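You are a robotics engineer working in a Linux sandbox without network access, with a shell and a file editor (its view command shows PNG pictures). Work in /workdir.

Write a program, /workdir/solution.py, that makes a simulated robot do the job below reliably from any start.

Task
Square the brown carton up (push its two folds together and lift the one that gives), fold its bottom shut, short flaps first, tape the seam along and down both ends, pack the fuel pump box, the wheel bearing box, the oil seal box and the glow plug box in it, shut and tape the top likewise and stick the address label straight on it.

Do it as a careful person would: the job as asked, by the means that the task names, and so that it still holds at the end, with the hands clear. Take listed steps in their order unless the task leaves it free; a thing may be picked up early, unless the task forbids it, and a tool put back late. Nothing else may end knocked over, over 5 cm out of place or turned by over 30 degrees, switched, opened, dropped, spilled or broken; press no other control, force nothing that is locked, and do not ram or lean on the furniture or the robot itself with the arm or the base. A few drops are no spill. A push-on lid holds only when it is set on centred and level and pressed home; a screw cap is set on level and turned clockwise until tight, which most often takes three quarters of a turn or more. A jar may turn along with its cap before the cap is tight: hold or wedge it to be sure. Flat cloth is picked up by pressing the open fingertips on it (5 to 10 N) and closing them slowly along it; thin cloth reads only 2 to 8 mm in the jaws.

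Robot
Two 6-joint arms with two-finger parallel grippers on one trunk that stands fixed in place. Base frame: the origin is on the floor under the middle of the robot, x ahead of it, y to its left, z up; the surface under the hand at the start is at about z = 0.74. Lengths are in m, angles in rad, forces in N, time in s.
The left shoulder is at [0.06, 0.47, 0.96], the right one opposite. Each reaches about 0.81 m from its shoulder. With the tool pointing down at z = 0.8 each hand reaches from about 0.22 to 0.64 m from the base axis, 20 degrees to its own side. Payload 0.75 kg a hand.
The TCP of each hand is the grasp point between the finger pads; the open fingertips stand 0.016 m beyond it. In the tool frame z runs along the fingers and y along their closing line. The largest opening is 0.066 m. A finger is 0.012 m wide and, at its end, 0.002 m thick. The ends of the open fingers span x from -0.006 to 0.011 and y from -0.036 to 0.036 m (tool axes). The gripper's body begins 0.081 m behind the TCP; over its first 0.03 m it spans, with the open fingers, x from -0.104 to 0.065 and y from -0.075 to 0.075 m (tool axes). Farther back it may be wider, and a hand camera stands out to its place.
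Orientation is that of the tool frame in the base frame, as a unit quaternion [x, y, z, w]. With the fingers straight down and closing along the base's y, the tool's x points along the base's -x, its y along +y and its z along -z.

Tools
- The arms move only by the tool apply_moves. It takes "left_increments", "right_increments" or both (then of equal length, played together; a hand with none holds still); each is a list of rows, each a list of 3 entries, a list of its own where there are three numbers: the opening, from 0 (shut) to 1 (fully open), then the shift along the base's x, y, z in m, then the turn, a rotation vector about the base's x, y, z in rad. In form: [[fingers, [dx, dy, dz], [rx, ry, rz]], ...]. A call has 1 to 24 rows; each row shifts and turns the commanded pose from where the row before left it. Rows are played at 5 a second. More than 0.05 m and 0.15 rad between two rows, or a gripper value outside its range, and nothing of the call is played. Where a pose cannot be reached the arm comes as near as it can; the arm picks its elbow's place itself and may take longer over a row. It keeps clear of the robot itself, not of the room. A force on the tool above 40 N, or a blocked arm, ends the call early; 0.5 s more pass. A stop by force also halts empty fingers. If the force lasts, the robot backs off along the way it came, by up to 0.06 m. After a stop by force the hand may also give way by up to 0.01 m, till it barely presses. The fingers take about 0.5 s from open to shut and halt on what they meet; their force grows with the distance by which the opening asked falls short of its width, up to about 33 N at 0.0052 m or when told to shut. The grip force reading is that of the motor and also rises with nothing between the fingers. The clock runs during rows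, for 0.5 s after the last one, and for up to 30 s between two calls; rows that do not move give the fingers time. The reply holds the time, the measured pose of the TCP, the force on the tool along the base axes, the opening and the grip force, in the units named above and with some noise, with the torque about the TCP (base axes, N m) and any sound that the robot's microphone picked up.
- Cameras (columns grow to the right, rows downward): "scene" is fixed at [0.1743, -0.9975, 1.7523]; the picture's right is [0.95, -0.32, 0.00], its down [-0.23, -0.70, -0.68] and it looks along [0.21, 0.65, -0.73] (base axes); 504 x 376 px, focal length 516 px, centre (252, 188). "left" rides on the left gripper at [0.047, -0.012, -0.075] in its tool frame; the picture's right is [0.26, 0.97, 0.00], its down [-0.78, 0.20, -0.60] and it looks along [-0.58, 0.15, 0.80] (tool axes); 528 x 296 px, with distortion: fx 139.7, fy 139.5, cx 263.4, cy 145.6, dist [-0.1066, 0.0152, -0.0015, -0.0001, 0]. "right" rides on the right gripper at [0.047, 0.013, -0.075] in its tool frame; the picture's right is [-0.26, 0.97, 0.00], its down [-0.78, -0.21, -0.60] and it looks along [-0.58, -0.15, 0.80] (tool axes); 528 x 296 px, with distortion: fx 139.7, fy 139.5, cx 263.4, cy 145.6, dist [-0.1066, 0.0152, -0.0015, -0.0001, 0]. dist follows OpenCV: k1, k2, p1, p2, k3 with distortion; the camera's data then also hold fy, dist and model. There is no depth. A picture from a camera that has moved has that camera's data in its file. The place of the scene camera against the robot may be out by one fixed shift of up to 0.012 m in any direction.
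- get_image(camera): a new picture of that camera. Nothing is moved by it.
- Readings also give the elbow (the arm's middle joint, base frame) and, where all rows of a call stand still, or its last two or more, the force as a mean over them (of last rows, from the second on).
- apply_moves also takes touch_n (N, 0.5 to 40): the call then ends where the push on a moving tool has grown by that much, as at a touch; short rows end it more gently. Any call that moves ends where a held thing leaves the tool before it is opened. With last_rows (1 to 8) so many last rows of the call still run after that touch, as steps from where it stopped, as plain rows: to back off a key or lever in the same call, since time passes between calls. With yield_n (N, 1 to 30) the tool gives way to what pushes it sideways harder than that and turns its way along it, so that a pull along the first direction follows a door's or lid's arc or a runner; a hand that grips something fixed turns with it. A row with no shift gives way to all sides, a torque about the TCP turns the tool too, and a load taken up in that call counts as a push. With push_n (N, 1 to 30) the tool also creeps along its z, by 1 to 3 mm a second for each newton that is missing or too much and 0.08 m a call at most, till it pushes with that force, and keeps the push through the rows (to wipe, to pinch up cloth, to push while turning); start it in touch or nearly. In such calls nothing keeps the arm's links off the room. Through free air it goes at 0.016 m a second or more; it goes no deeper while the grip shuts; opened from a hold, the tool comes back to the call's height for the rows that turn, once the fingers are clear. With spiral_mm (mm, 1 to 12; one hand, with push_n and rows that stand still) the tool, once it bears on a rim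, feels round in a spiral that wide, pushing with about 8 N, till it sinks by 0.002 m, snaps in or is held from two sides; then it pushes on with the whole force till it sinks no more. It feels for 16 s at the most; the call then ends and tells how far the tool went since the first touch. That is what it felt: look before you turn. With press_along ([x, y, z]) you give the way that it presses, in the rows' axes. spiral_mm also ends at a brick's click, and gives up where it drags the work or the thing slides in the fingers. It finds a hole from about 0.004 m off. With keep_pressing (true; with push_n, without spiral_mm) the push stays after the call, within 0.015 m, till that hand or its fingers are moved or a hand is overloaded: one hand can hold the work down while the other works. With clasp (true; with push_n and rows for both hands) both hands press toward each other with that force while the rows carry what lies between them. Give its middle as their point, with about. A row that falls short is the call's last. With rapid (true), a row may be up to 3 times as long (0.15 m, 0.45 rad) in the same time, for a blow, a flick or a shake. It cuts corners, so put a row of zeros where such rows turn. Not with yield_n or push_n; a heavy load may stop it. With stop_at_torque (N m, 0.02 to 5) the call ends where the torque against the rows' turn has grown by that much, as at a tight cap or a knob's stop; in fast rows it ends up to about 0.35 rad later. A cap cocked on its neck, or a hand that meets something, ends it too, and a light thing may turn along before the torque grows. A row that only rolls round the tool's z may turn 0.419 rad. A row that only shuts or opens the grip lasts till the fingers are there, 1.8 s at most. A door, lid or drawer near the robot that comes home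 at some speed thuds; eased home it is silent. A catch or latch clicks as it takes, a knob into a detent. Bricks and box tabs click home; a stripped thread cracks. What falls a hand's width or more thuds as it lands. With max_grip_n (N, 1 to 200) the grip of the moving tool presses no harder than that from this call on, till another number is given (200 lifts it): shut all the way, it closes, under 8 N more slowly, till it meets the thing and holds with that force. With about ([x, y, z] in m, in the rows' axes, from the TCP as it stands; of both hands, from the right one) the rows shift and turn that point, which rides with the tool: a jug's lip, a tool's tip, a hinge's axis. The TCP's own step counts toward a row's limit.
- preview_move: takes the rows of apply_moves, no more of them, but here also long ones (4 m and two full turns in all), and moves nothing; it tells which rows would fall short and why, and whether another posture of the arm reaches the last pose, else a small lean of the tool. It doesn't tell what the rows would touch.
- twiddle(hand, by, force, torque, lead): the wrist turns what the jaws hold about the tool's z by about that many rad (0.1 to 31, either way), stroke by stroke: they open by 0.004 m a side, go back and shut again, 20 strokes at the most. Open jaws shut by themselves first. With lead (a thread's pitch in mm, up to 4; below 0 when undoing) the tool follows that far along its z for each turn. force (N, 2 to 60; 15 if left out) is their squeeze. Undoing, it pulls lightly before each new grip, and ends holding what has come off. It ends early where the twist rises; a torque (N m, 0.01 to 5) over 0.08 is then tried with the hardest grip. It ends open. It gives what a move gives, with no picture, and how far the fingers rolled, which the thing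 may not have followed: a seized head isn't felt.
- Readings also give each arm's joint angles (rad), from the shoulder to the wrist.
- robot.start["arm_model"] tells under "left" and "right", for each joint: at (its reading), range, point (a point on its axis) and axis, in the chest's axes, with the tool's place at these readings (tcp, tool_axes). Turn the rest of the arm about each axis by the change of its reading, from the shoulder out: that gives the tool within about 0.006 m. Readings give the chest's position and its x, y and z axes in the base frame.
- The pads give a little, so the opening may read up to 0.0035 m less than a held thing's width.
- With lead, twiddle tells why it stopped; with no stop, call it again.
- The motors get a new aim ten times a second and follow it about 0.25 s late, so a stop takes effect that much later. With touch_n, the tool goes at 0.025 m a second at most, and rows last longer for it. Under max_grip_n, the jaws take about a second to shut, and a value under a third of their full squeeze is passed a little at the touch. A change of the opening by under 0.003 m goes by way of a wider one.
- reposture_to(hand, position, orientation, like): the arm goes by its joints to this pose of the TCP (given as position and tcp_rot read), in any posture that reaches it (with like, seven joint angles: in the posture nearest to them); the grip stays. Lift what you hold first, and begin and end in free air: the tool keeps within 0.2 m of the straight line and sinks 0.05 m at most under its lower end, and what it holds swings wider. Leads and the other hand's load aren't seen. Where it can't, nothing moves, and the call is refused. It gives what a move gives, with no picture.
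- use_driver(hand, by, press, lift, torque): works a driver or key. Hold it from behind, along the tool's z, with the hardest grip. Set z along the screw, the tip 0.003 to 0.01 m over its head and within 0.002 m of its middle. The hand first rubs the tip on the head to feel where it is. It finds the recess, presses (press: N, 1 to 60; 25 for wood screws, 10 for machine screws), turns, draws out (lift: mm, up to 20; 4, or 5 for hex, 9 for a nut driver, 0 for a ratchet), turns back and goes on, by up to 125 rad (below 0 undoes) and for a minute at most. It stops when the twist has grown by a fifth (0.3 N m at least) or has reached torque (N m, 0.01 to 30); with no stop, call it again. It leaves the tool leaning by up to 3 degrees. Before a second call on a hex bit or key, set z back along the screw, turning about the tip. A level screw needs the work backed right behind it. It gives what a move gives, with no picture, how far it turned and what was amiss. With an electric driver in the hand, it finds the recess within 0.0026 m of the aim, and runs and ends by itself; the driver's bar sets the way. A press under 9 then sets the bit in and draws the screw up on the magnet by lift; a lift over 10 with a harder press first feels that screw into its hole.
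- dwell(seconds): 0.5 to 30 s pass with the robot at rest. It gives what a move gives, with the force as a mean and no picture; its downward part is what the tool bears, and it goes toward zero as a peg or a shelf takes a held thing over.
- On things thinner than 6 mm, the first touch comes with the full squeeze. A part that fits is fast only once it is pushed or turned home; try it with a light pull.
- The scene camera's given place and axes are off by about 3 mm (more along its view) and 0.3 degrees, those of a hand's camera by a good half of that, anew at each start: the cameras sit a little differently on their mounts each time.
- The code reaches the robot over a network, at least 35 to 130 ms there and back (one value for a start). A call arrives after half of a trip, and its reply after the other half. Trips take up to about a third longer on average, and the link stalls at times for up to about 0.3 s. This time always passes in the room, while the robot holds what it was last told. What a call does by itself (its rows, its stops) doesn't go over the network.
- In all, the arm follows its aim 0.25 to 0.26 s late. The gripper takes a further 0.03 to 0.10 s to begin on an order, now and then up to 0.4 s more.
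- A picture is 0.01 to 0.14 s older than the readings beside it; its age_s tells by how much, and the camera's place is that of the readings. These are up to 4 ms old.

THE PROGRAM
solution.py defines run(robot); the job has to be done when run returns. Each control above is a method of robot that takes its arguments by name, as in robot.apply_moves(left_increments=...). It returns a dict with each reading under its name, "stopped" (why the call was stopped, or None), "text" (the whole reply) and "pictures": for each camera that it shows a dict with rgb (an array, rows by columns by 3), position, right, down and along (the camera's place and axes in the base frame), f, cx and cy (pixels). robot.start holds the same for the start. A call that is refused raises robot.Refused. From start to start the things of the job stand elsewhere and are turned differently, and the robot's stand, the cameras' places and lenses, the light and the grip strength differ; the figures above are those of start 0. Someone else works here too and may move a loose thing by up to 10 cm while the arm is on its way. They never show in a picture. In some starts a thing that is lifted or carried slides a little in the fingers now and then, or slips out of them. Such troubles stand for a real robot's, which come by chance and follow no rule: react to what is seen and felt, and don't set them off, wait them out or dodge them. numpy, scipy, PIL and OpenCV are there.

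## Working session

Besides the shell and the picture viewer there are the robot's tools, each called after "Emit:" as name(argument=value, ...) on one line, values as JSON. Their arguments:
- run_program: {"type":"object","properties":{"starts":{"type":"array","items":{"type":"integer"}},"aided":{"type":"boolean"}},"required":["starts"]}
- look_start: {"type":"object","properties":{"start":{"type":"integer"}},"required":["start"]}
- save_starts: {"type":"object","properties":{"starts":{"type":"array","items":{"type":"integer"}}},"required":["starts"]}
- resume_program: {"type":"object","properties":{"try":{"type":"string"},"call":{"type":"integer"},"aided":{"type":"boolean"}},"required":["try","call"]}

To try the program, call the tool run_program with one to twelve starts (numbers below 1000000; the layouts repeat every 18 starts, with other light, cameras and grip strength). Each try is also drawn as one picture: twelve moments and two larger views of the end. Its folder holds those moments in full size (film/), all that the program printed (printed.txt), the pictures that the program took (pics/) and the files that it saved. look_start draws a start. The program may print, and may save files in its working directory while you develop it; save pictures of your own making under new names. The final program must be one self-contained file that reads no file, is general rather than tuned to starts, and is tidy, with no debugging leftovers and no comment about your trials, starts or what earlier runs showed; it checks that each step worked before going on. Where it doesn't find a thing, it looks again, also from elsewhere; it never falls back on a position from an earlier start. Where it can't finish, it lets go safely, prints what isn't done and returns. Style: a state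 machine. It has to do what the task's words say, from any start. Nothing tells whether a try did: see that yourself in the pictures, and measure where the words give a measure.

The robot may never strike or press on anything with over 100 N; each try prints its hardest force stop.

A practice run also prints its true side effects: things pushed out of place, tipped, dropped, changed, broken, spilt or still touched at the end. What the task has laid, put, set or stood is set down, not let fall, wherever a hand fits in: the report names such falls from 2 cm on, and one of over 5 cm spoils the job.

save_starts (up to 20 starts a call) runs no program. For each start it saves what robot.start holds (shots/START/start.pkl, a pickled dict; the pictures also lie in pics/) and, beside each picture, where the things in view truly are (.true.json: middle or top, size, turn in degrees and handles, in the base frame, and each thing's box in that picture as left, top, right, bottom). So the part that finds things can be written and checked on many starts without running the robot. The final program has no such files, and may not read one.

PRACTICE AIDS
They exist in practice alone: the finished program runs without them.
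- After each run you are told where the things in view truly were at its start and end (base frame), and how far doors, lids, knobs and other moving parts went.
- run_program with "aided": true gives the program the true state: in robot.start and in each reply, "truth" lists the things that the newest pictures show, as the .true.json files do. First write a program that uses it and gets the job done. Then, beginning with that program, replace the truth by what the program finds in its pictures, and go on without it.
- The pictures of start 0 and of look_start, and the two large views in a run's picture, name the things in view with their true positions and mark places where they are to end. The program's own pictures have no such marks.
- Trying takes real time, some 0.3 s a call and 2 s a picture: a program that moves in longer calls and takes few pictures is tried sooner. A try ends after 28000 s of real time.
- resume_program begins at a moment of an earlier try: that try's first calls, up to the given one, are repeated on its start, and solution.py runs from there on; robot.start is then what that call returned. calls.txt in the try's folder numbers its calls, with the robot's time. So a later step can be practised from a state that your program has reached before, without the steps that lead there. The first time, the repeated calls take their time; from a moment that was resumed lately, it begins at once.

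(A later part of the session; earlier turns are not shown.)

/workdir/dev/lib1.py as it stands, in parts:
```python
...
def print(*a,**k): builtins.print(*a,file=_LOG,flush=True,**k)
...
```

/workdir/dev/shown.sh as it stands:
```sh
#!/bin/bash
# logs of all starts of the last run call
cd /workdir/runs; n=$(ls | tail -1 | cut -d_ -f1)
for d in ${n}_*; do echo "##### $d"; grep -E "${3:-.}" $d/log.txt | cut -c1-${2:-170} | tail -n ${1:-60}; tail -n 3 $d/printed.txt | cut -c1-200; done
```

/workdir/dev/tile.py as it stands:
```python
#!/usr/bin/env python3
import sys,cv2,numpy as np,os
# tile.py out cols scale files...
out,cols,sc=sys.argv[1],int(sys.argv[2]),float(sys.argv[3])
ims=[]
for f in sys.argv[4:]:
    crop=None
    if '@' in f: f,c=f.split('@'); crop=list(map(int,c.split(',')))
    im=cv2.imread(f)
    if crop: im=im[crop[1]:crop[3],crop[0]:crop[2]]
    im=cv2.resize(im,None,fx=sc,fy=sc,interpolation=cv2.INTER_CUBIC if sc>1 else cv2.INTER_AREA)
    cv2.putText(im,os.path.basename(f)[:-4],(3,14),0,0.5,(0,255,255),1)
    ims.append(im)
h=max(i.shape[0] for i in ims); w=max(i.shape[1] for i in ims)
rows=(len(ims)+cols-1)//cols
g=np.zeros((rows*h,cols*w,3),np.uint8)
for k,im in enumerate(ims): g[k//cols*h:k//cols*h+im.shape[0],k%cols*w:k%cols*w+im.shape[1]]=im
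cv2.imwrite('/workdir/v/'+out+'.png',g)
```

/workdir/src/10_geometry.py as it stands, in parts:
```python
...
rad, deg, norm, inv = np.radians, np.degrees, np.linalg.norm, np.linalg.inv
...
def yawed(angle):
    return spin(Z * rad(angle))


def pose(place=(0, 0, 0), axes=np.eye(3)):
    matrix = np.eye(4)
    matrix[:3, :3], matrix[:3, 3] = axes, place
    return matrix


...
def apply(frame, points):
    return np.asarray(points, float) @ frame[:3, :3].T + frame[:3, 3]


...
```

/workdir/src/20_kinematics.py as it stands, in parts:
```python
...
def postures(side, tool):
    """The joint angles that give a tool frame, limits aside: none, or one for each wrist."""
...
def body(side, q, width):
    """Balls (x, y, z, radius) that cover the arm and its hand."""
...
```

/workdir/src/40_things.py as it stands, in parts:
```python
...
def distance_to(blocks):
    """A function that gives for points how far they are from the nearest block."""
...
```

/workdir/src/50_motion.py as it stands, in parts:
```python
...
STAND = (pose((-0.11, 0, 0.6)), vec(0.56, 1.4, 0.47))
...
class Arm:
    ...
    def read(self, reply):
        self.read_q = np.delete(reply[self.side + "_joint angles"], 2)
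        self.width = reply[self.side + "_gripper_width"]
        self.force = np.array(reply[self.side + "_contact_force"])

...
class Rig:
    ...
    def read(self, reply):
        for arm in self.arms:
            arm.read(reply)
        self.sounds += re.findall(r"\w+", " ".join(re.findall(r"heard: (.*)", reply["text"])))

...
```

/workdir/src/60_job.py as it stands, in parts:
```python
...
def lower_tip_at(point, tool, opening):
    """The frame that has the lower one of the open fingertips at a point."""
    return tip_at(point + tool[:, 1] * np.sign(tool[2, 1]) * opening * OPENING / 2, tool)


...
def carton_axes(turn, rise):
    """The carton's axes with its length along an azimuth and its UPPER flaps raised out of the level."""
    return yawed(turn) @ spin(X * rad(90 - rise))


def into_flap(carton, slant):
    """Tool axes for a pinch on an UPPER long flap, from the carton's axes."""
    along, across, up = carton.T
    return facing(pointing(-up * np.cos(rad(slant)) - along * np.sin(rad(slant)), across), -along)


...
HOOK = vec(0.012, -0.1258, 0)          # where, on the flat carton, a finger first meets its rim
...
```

Emit:
run_program(starts=[4,12], aided=true)

```text
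start 4: the program ran to its end; ended at 140 s after 89 calls; force stops 0; side effects: sp carton back bottom is still touched; picture: runs/059_start4/film.png
truly, at the start (base frame, m): brown carton middle [0.475, -0.177, 0.742], turned -90.0 degrees; fuel pump box middle [0.499, 0.108, 0.76], turned -65.0 degrees; brown carton inside top [0.43, -0.177, 0.818], turned -90.0 degrees; wheel bearing box middle [0.361, -0.005, 0.752], turned 19.0 degrees; oil seal box middle [0.504, -0.023, 0.756], turned 6.0 degrees; glow plug box middle [0.37, 0.138, 0.754], turned -94.0 degrees; address label middle [0.61, 0.083, 0.815], turned -90.0 degrees; brown carton left bottom flap middle [0.39, -0.142, 0.748], turned to 0.0 degrees (shut 90.0, open 0.0); brown carton front bottom flap middle [0.386, -0.177, 0.742], turned to 0.0 degrees (shut 90.0, open 0.0); brown carton back bottom flap middle [0.386, -0.327, 0.751], turned to 0.0 degrees (shut 90.0, open 0.0); brown carton left wall middle [0.475, -0.142, 0.748], turned to 2.0 degrees (shut 90.0, open 0.0); brown carton back wall middle [0.475, -0.327, 0.751], turned to 178.0 degrees (shut 90.0, open 0.0); brown carton left top flap middle [0.56, -0.142, 0.748], turned to 0.0 degrees (shut 90.0, open 0.0); brown carton front top flap middle [0.564, -0.177, 0.742], turned to 0.0 degrees (shut 90.0, open 0.0); brown carton back top flap middle [0.564, -0.327, 0.751], turned to 0.0 degrees (shut 90.0, open 0.0)
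truly, at the end (base frame, m): brown carton middle [0.518, -0.101, 0.986], turned -122.0 degrees; fuel pump box middle [0.499, 0.108, 0.76], turned -65.0 degrees; brown carton inside top [0.528, -0.093, 1.074], turned -122.0 degrees; wheel bearing box middle [0.361, -0.005, 0.752], turned 19.0 degrees; oil seal box middle [0.504, -0.023, 0.756], turned 6.0 degrees; glow plug box middle [0.37, 0.138, 0.754], turned -94.0 degrees; brown carton back bottom flap middle [0.394, -0.186, 1.075], turned to -10.0 degrees (shut 90.0, open 0.0); brown carton right bottom flap middle [0.368, -0.214, 1.062], turned to -0.0 degrees (shut 90.0, open 0.0); brown carton front bottom flap middle [0.458, -0.055, 1.033], turned to -0.2 degrees (shut 90.0, open 0.0); brown carton left bottom flap middle [0.485, -0.03, 1.036], turned to 0.5 degrees (shut 90.0, open 0.0); brown carton back wall middle [0.45, -0.23, 1.022], turned to 173.8 degrees (shut 90.0, open 0.0); brown carton right wall middle [0.425, -0.258, 1.017], turned to 6.2 degrees (shut 90.0, open 0.0); brown carton left wall middle [0.543, -0.073, 0.991], turned to 6.2 degrees (shut 90.0, open 0.0); brown carton back top flap middle [0.51, -0.275, 0.975], turned to -0.5 degrees (shut 90.0, open 0.0); brown carton right top flap middle [0.483, -0.3, 0.972], turned to 0.8 degrees (shut 90.0, open 0.0); brown carton left top flap middle [0.601, -0.116, 0.946], turned to -0.8 degrees (shut 90.0, open 0.0)
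truly, parts that move: brown carton left bottom flap turns from 90 (shut) to 0 (open) degrees: 0 at the start, 0 to 0.6 on the way, 0.5 at the end; brown carton front bottom flap turns from 90 (shut) to 0 (open) degrees: 0 at the start, -0.2 to 0 on the way, -0.2 at the end; brown carton back bottom flap turns from 90 (shut) to 0 (open) degrees: 0 at the start, -28.4 to 0 on the way, -10 at the end; brown carton left wall turns from 90 (shut) to 0 (open) degrees: 2 at the start, 2 to 6.2 on the way, 6.2 at the end; brown carton back wall turns from 90 (shut) to 0 (open) degrees: 178 at the start, 173.8 to 178 on the way, 173.8 at the end; brown carton left top flap turns from 90 (shut) to 0 (open) degrees: 0 at the start, -0.9 to 0 on the way, -0.8 at the end; brown carton front top flap turns from 90 (shut) to 0 (open) degrees: 0 at the start, 0 to 1.3 on the way, 1.3 at the end; brown carton back top flap turns from 90 (shut) to 0 (open) degrees: 0 at the start, -0.5 to 0 on the way, -0.5 at the end

start 12: the program ran to its end; ended at 104 s after 69 calls; force stops 0; side effects: none; picture: runs/059_start12/film.png
truly, at the start (base frame, m): fuel pump box middle [0.407, 0.208, 0.76], turned -153.0 degrees; brown carton inside top [0.334, -0.163, 0.818], turned -112.0 degrees; wheel bearing box middle [0.298, 0.024, 0.752], turned -158.0 degrees; oil seal box middle [0.388, 0.034, 0.756], turned -123.0 degrees; glow plug box middle [0.302, 0.192, 0.754], turned 70.0 degrees; address label middle [0.56, 0.119, 0.815], turned -70.0 degrees; brown carton left bottom flap middle [0.309, -0.115, 0.748], turned to 0.0 degrees (shut 90.0, open 0.0); brown carton front bottom flap middle [0.293, -0.147, 0.742], turned to 0.0 degrees (shut 90.0,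 open 0.0); brown carton left wall middle [0.388, -0.147, 0.748], turned to 2.0 degrees (shut 90.0, open 0.0); brown carton back bottom flap middle [0.237, -0.286, 0.751], turned to 0.0 degrees (shut 90.0, open 0.0); brown carton left top flap middle [0.467, -0.179, 0.748], turned to 0.0 degrees (shut 90.0, open 0.0); brown carton back wall middle [0.319, -0.319, 0.751], turned to 178.0 degrees (shut 90.0, open 0.0); brown carton front top flap middle [0.457, -0.213, 0.742], turned to 0.0 degrees (shut 90.0, open 0.0); brown carton back top flap middle [0.402, -0.352, 0.751], turned to 0.0 degrees (shut 90.0, open 0.0); label feeder middle [0.585, 0.127, 0.777], turned -70.0 degrees; leaflet middle [0.674, -0.203, 0.873], turned -105.0 degrees
truly, at the end (base frame, m): fuel pump box middle [0.407, 0.208, 0.76], turned -153.0 degrees; brown carton inside top [0.409, -0.134, 0.818], turned -106.0 degrees; wheel bearing box middle [0.298, 0.024, 0.752], turned -158.0 degrees; oil seal box middle [0.388, 0.034, 0.756], turned -123.0 degrees; glow plug box middle [0.302, 0.192, 0.754], turned 70.0 degrees; address label middle [0.56, 0.119, 0.815], turned -70.0 degrees; brown carton left bottom flap middle [0.38, -0.089, 0.748], turned to 0.0 degrees (shut 90.0, open 0.0); brown carton back bottom flap middle [0.325, -0.266, 0.751], turned to 0.0 degrees (shut 90.0, open 0.0); brown carton left wall middle [0.461, -0.113, 0.748], turned to 2.0 degrees (shut 90.0, open 0.0); brown carton front bottom flap middle [0.366, -0.122, 0.742], turned to 0.1 degrees (shut 90.0, open 0.0); brown carton back wall middle [0.41, -0.291, 0.751], turned to 178.0 degrees (shut 90.0, open 0.0); brown carton left top flap middle [0.543, -0.136, 0.748], turned to 0.0 degrees (shut 90.0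, open 0.0); brown carton front top flap middle [0.537, -0.171, 0.742], turned to 0.0 degrees (shut 90.0, open 0.0); brown carton back top flap middle [0.495, -0.315, 0.751], turned to 0.0 degrees (shut 90.0, open 0.0); label feeder middle [0.585, 0.127, 0.777], turned -70.0 degrees; leaflet middle [0.674, -0.203, 0.873], turned -105.0 degrees
truly, parts that move: brown carton left bottom flap turns from 90 (shut) to 0 (open) degrees: 0 at the start, 0 to 0 on the way, 0 at the end; brown carton front bottom flap turns from 90 (shut) to 0 (open) degrees: 0 at the start, 0 to 0.1 on the way, 0.1 at the end; brown carton left wall turns from 90 (shut) to 0 (open) degrees: 2 at the start, 2 to 2 on the way, 2 at the end; brown carton back bottom flap turns from 90 (shut) to 0 (open) degrees: 0 at the start, 0 to 0 on the way, 0 at the end; brown carton left top flap turns from 90 (shut) to 0 (open) degrees: 0 at the start, 0 to 0 on the way, 0 at the end; brown carton back wall turns from 90 (shut) to 0 (open) degrees: 178 at the start, 178 to 178 on the way, 178 at the end; brown carton front top flap turns from 90 (shut) to 0 (open) degrees: 0 at the start, 0 to 0 on the way, 0 at the end; brown carton back top flap turns from 90 (shut) to 0 (open) degrees: 0 at the start, 0 to 0 on the way, 0 at the end
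```

```bash
cd /workdir; dev/shown.sh
```

```text
##### 059_start12
   brow 0.65(3,2,1) tape 0.58(2,4,1) leaf 0.60(2,5,0) addr 0.55(0,3,0) fuel 0.46(1,2,-0) whee 0.54(1,2,0) oil  0.54(2,2,0) glow 0.53(-0,2,0)
   (-2.7,-0.4,0.5,6.2,0.3,1.1) (-1.2,-0.3,0.4,3.9,-1.3,-3.0)
   edge 0.19500000000000006
=== lay_out at call 31 t=46 cpu=16
  again #34 brown carton moved 1 q0.60 at(350,-246)248 err(3,3,0)
  again #44 brown carton moved 70 q0.65 at(372,-236)248 err(3,3,0)
  again #47 brown carton moved 0 q0.62 at(372,-236)248 err(3,3,0)
  again #58 brown carton moved 1 q0.63 at(434,-215)254 err(3,3,-0)
=== take_flap at call 58 t=92 cpu=21
    travel:128 #59 l (406,-65,862) e(-2,-0,-1) r(0,0,-0) F(-2,4,0) w66.1 lee0.38
    travel:129 #62 r (302,-196,848) e(1,1,-3) r(0,0,0) F(-0,1,1) w30.1 lee0.60
  again #65 brown carton moved 1 q0.57 at(435,-216)254 err(4,2,0)
      NOTE #66 right hand out of reach, approached as far as the arm can: row 1 (row 1: the arm would meet the robot's body; short by 0.012 m and 0.0 rad)
TROUBLE take_flap a move was cut short: out of reach
 #66 l (408,-65,844) e(0,0,0) r(0,0,0) F(1,0,1) w66.1 lee0.35
 #66 r (301,-198,843) e(0,0,0) r(0,0,0) F(1,0,1) w30.1 lee0.60
   TRUTH trouble #69 o(431,-219,746) az-106 w(-0.96,0.28,-0.00) th2 U(0,0,0,0) L(0,0,0,0)
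##### 059_start4
   brow 0.62(-3,-0,0) tape 0.54(-3,-0,1) leaf 0.66? addr 0.54(-5,-0,0) fuel 0.47(-4,-1,-1) whee 0.52(-3,-1,-0) oil  0.55(-4,-1,0) glow 0.52(-4,-1,0)
   (-1.3,-0.4,0.0,4.0,1.4,-1.7) (0.4,-0.2,0.2,-1.2,0.2,0.7)
   edge 0.28800000000000014
=== lay_out at call 31 t=50 cpu=16
=== take_flap at call 31 t=50 cpu=17
    travel:128 #32 l (406,-114,861) e(-2,-5,0) r(0,0,-0) F(-3,4,-1) w66.0 lee0.31
    travel:129 #34 r (340,-272,849) e(0,-0,-2) r(-0,0,-0) F(0,0,2) w66.0 lee0.37
  again #37 brown carton moved 2 q0.56 at(474,-252)270 err(-1,0,-0)
    touch:133 #45 l (408,-118,765) e(1,-8,13) r(-1,-0,0) F(-4,6,8) w66.0 lee0.15
    press:134 #46 l (409,-119,765) e(2,-9,13) r(-2,-1,0) F(1,0,16) w66.0 lee0.15
    settle:135 #50 r (337,-271,772) e(0,-1,1) r(0,-0,-0) F(-1,-1,-1) w30.0 lee0.42
    touch:136 #53 r (340,-269,763) e(2,1,1) r(0,-0,-0) F(-7,-4,12) w29.6 lee0.44
    move:138 #54 r (340,-270,764) e(3,0,0) r(0,0,-0) F(0,0,-3) w30.0 lee0.44
    touch:140 #58 r (350,-270,766) e(1,0,2) r(0,0,0) F(-6,-2,5) w29.8 lee0.46
    move:142 #59 r (355,-269,767) e(-3,1,-3) r(-0,1,1) F(-4,0,-3) w30.4 lee0.47
    settle:143 #60 r (356,-270,770) e(-2,0,0) r(-0,1,1) F(-2,2,-5) w30.4 lee0.47
    move:144 #61 r (373,-328,772) e(-5,4,1) r(-0,0,1) F(-2,4,-6) w30.6 lee0.43
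    move:146 #62 r (368,-331,785) e(6,1,8) r(0,-2,-0) F(6,3,-4) w4.8 lee0.39
    fingers:147 #63 r (367,-331,786) e(5,1,9) r(0,-2,-0) F(4,2,-4) w4.4 lee0.39
    let_up:150 #65 l (404,-113,863) e(-4,-3,-9) r(1,0,-1) F(-0,-1,-1) w66.0 lee0.32
    travel:28 #66 l (363,268,1027) e(3,-2,-3) r(0,0,-0) F(2,-2,0) w66.0 lee0.94
=== lift at call 66 t=109 cpu=18
  follow #72 o(417,-202,970) az-135 w(-0.54,0.54,0.65) th6 U(-0,-0,-10,1) L(1,0,-0,-1) | q0.51 e(-5,-14,11) r(3,2,1) th+2 U(0,0,15,-1)
=== square_up at call 72 t=122 cpu=19
  follow #77 o(417,-201,971) az-135 w(-0.54,0.54,0.65) th6 U(-0,-0,-10,1) L(1,0,-0,-1) | q0.47 e(-4,-17,13) r(4,3,0) th+0 U(0,0,17,-1)
  follow #81 o(417,-201,971) az-135 w(-0.54,0.54,0.65) th6 U(-0,-0,-10,1) L(1,1,-0,-1) | q0.50 e(-5,-19,16) r(4,4,1) th-1 U(0,0,19,-1)
      NOTE #86 stops so far: 1
      NOTE #86 stopped in row 19 (left hand): the arm was blocked; the commanded pose is now the measured one
TROUBLE square_up a move was cut short: stopped in row 19 (left hand): the arm was blocked; the commanded pose is now the measured one
 #86 l (411,-107,1087) e(0,0,0) r(0,0,0) F(1,0,1) w5.6 lee0.47
 #86 r (376,-169,1099) e(0,0,0) r(0,0,0) F(-1,5,-3) w5.4 lee0.53
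   TRUTH trouble #89 o(484,-165,1004) az-122 w(-0.68,0.51,0.53) th6 U(-0,-0,-10,0) L(1,1,-0,-1)
```

```bash
cd /workdir; cat > /tmp/a.py <<'EOF'
import sys; sys.argv=['']; __name__='x'
exec(open('/workdir/dev/dry2.py').read())
d=distance_to([STAND])
for c in ((0.435,-0.216,-106),(0.435,-0.216,-100),(0.455,-0.2,-90)):
  for sl in (25,35):
    s=f'{c} {sl}: '
    for rise in (40,46,52,58,64):
        F=pose((*c[:2],0.74),yawed(c[2])); t=into_flap(carton_axes(c[2],rise),sl); o=[]
        for z in (0.09,0.0):
            f=lower_tip_at(apply(F,HOOK+(0,-0.009,z)),t,0.45); b=body('right',postures('right',f)[1],0.03); g=d(b[:,:3])-b[:,3]; o.append('%.0f/%d'%(g.min()*1000,g.argmin()))
        s+=f'{rise}: {o[0]} {o[1]} q4 {deg(postures("right",f)[1][4]):.0f} | '
    print(s)
EOF
python3 /tmp/a.py; ls runs/059_start4/pics | tail -12; python3 dev/tile.py out 3 1.0 $(ls runs/059_start4/pics/*.png | tail -12 | head -9)
```

```text
(0.435, -0.216, -106) 25: 40: 5/16 -18/24 q4 -51 | 46: 17/16 -6/16 q4 -44 | 52: 28/16 -1/16 q4 -37 | 58: 39/16 5/16 q4 -29 | 64: 50/16 12/16 q4 -22 | 
(0.435, -0.216, -106) 35: 40: 2/16 -15/24 q4 -60 | 46: 12/16 -5/24 q4 -54 | 52: 22/16 -0/16 q4 -47 | 58: 32/16 5/16 q4 -41 | 64: 43/16 11/16 q4 -34 | 
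(0.435, -0.216, -100) 25: 40: 6/16 -15/24 q4 -54 | 46: 17/16 -6/16 q4 -46 | 52: 28/16 -1/16 q4 -38 | 58: 40/16 5/16 q4 -30 | 64: 51/16 13/16 q4 -22 | 
(0.435, -0.216, -100) 35: 40: 4/16 -15/25 q4 -65 | 46: 13/16 -2/25 q4 -57 | 52: 23/16 2/16 q4 -50 | 58: 34/16 8/16 q4 -43 | 64: 44/16 14/16 q4 -36 | 
(0.455, -0.2, -90) 25: 40: 25/16 -2/25 q4 -56 | 46: 35/16 16/25 q4 -47 | 52: 45/16 26/16 q4 -38 | 58: 56/16 32/16 q4 -29 | 64: 68/16 40/16 q4 -21 | 
(0.455, -0.2, -90) 35: 40: 29/16 -6/25 q4 -66 | 46: 36/16 12/25 q4 -57 | 52: 45/16 30/25 q4 -48 | 58: 55/16 38/16 q4 -41 | 64: 65/16 44/16 q4 -34 | 
095_left.json
095_left.png
096_right.json
096_right.png
097_scene.json
097_scene.png
104_scene.json
104_scene.png
105_left.json
105_left.png
106_right.json
106_right.png
```

View /workdir/v/out.png

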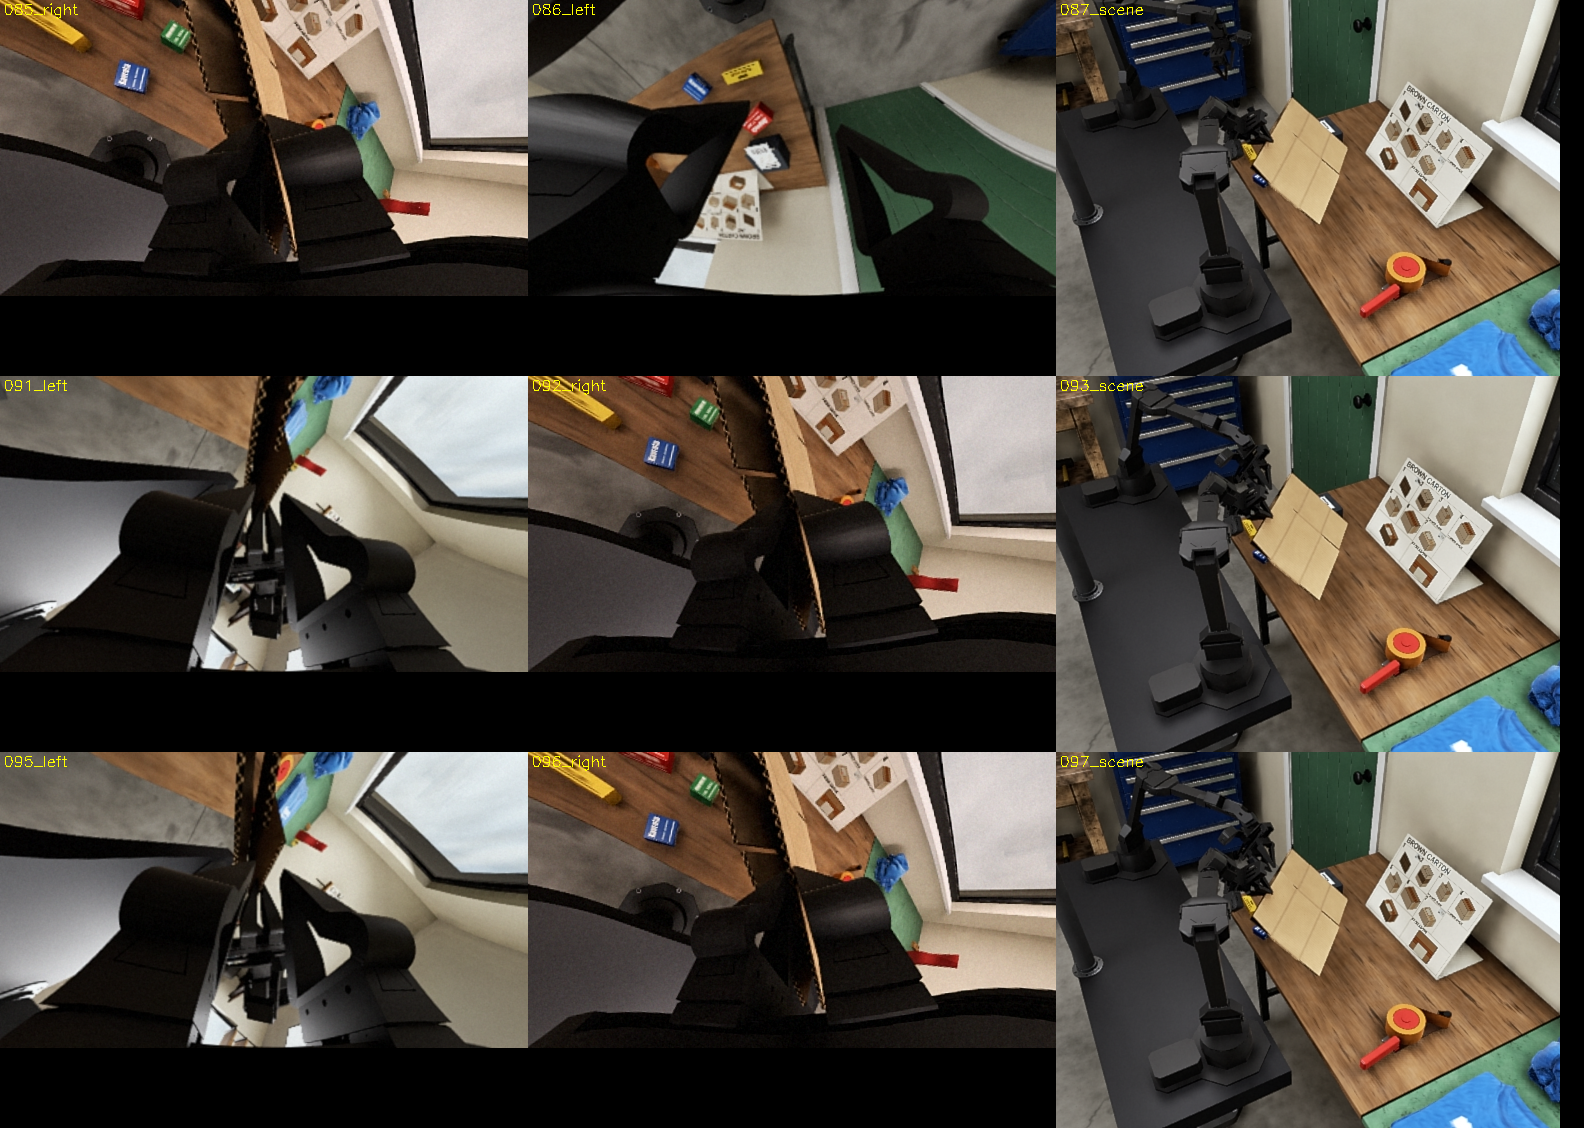

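```bash
cd /workdir; ls; wc -l src/*; cat src/10_geometry.py src/20_kinematics.py
```

```text
__pycache__
dev
pics
runs
shots
solution.py
src
start0
v
  110 src/10_geometry.py
   82 src/20_kinematics.py
  242 src/30_vision.py
  294 src/40_things.py
  285 src/50_motion.py
  282 src/60_job.py
 1295 total
"""Sets up, packs, tapes and labels a carton with two arms.

The program is a state machine (class Job, at the end). It rests on three layers: a model
of the arms, a fit of simple shapes to the edges in the pictures, and moves that make up
for the arms' sag and friction. Lengths are in m, forces in N, and named angles in degrees.
"""
import re
from functools import lru_cache
from itertools import product

import cv2
import numpy as np
from scipy.spatial.transform import Rotation

# ---------------------------------------------------------------- geometry

X, Y, Z = np.eye(3)
FLAT = np.array([1.0, 1.0, 0.0])
rad, deg, norm, inv = np.radians, np.degrees, np.linalg.norm, np.linalg.inv


def vec(*values):
    return np.array(values, float)


def unit(v):
    return np.asarray(v, float) / norm(v)


def wrap(angle, period=360.0):
    return (angle + period / 2) % period - period / 2


def heading(angle):
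    return vec(np.cos(rad(angle)), np.sin(rad(angle)), 0)


def azimuth(v):
    return deg(np.arctan2(v[1], v[0]))


def spin(rotvec):
    return cv2.Rodrigues(np.asarray(rotvec, float))[0]


def rotvec(matrix):
    return Rotation.from_matrix(matrix).as_rotvec()


def yawed(angle):
    return spin(Z * rad(angle))


def pose(place=(0, 0, 0), axes=np.eye(3)):
    matrix = np.eye(4)
    matrix[:3, :3], matrix[:3, 3] = axes, place
    return matrix


def place(frame):
    return frame[:3, 3].copy()


def axes(frame):
    return frame[:3, :3].copy()


def shifted(frame, shift):
    return pose(place(frame) + shift, axes(frame))


def turned(frame, turn, centre):
    """The frame after a turn (a matrix) about a point."""
    return pose(centre + turn @ (place(frame) - centre), turn @ axes(frame))


def apply(frame, points):
    return np.asarray(points, float) @ frame[:3, :3].T + frame[:3, 3]


def difference(start, end):
    """Shift and rotation vector that lead from one frame to another."""
    return place(end) - place(start), rotvec(axes(end) @ axes(start).T)


def between(start, end, step, turn):
    """Evenly spaced frames that lead to the end, the start left out."""
    shift, swing = difference(start, end)
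    count = int(np.ceil(max(norm(shift) / step, norm(swing) / turn, 1e-9)))
    return [pose(place(start) + shift * k / count, spin(swing * k / count) @ axes(start))
            for k in range(1, count + 1)]


def pointing(fingers, closing):
    """Tool axes from the direction of the fingers and, roughly, their closing line."""
    z = unit(fingers)
    y = unit(closing - z * (closing @ z))
    return np.column_stack([np.cross(y, z), y, z])


def leaning(toward, tilt, roll=0.0):
    """Tool axes with the fingers swung out of the vertical toward an azimuth."""
    return yawed(toward) @ spin(-Y * rad(tilt)) @ np.diag([-1.0, 1, -1]) @ yawed(roll)


def facing(tool, camera_side):
    """The same grip, rolled by half a turn if that brings the camera to the given side."""
    return tool if tool[:, 0] @ camera_side > 0 else tool @ yawed(180)


# ---------------------------------------------------------------- the arms' model

SIDES = {"left": -1.0, "right": 1.0}
SHOULDERS = {"left": vec(0.06, 0.47, 0.96), "right": vec(0.06, -0.47, 0.96)}
UPPER_ARM, CRANK, FOREARM, HAND = np.hypot(0.3, 0.06), np.arctan2(0.06, 0.3), 0.3, 0.2
LIMITS = np.array([[-3.054, -1.815, 0.035, -3.054, -1.832, -3.054],
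                   [3.054, 1.221, 3.106, 3.054, 2.199, 3.054]])
OPENING, FINGERTIP = 0.066, 0.016
BULK = 30                                            # so many of an arm's balls come before its fingers


def chain(side, q):
    """The tool's frame, with a point on each joint's axis and that axis."""
    sign, frame, points, lines = SIDES[side], np.eye(3), [SHOULDERS[side]] * 2, []
    for joint, line in enumerate((Z * sign, Y, Y, Z * sign, Y, Z * sign)):
        lines.append(frame @ line)
        frame = frame @ spin(line * q[joint])
        if joint == 1:
            points.append(points[0] + frame @ vec(0.06, 0, 0.3))
        elif joint == 2:
            points += [points[2] + frame[:, 2] * FOREARM] * 3
    return pose(points[3] + frame[:, 2] * HAND, frame), np.array(points), np.array(lines)


def forward(side, q):
    return chain(side, q)[0]


def postures(side, tool):
    """The joint angles that give a tool frame, limits aside: none, or one for each wrist."""
    sign, wrist = SIDES[side], place(tool) - tool[:3, 2] * HAND - SHOULDERS[side]
    cosine = (wrist @ wrist - UPPER_ARM ** 2 - FOREARM ** 2) / (2 * UPPER_ARM * FOREARM)
    if abs(cosine) > 1:
        return []
    swing, bend = np.arctan2(wrist[1], wrist[0]), np.arccos(cosine)
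    lean = (np.arctan2(norm(wrist[:2]), wrist[2])
            - np.arctan2(FOREARM * np.sin(bend), UPPER_ARM + FOREARM * cosine))
    m = (spin(Z * swing) @ spin(Y * (lean + bend))).T @ axes(tool)
    return [vec(sign * swing, lean - CRANK, bend + CRANK, sign * np.arctan2(k * m[1, 2], k * m[0, 2]),
                k * np.arccos(np.clip(m[2, 2], -1, 1)), sign * np.arctan2(k * m[2, 1], -k * m[2, 0]))
            for k in (1, -1)]


def posture_near(side, tool, q):
    found = [q + wrap(other - q, 2 * np.pi) for other in postures(side, tool)]
    return min(found, key=lambda other: np.abs(other - q).sum(), default=None)


def leeway(q):
    """How far a posture is from the joint limits and from a straight wrist or elbow."""
    return min((q - LIMITS[0]).min(), (LIMITS[1] - q).min(), abs(q[4]), q[2] - CRANK)


def leeway_along(side, q, frames):
    """The least leeway on straight moves through the frames; below 0 where they fail."""
    least, last = leeway(q), forward(side, q)
    for frame in frames:
        for step in between(last, frame, 0.03, 0.1):
            q = posture_near(side, step, q)
            if q is None or least < 0:
                return -1.0
            least = min(least, leeway(q))
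        last = frame
    return least


def body(side, q, width):
    """Balls (x, y, z, radius) that cover the arm and its hand."""
    tool, points, _ = chain(side, q)
    balls = [(0, y, -0.096, 0.03) for y in np.linspace(-0.055, 0.055, 5)]
    balls += [(0.05, 0, -0.085, 0.025), (-0.045, 0, -0.12, 0.028), (-0.085, 0, -0.125, 0.033),
              (0, 0, -0.14, 0.038), (0, 0, -0.2, 0.045)]
    balls += [(k * 0.014, j * (width / 2 + 0.022), -0.07, 0.016) for k in (1, -1) for j in (1, -1)]
    for z, radius in ((0.011, 0.005), (0.002, 0.007), (-0.01, 0.009), (-0.025, 0.012),
                      (-0.043, 0.016), (-0.065, 0.02)):
        balls += [(0, k * (width / 2 + radius * 0.8), z, radius) for k in (1, -1)]
    balls = np.array(balls)
    balls[:, :3] = apply(tool, balls[:, :3])
    links = np.vstack([np.linspace(points[1], points[2], 8), np.linspace(points[2], points[3], 8)])
    return np.vstack([np.column_stack([links, np.full(len(links), 0.04)]), balls])
```

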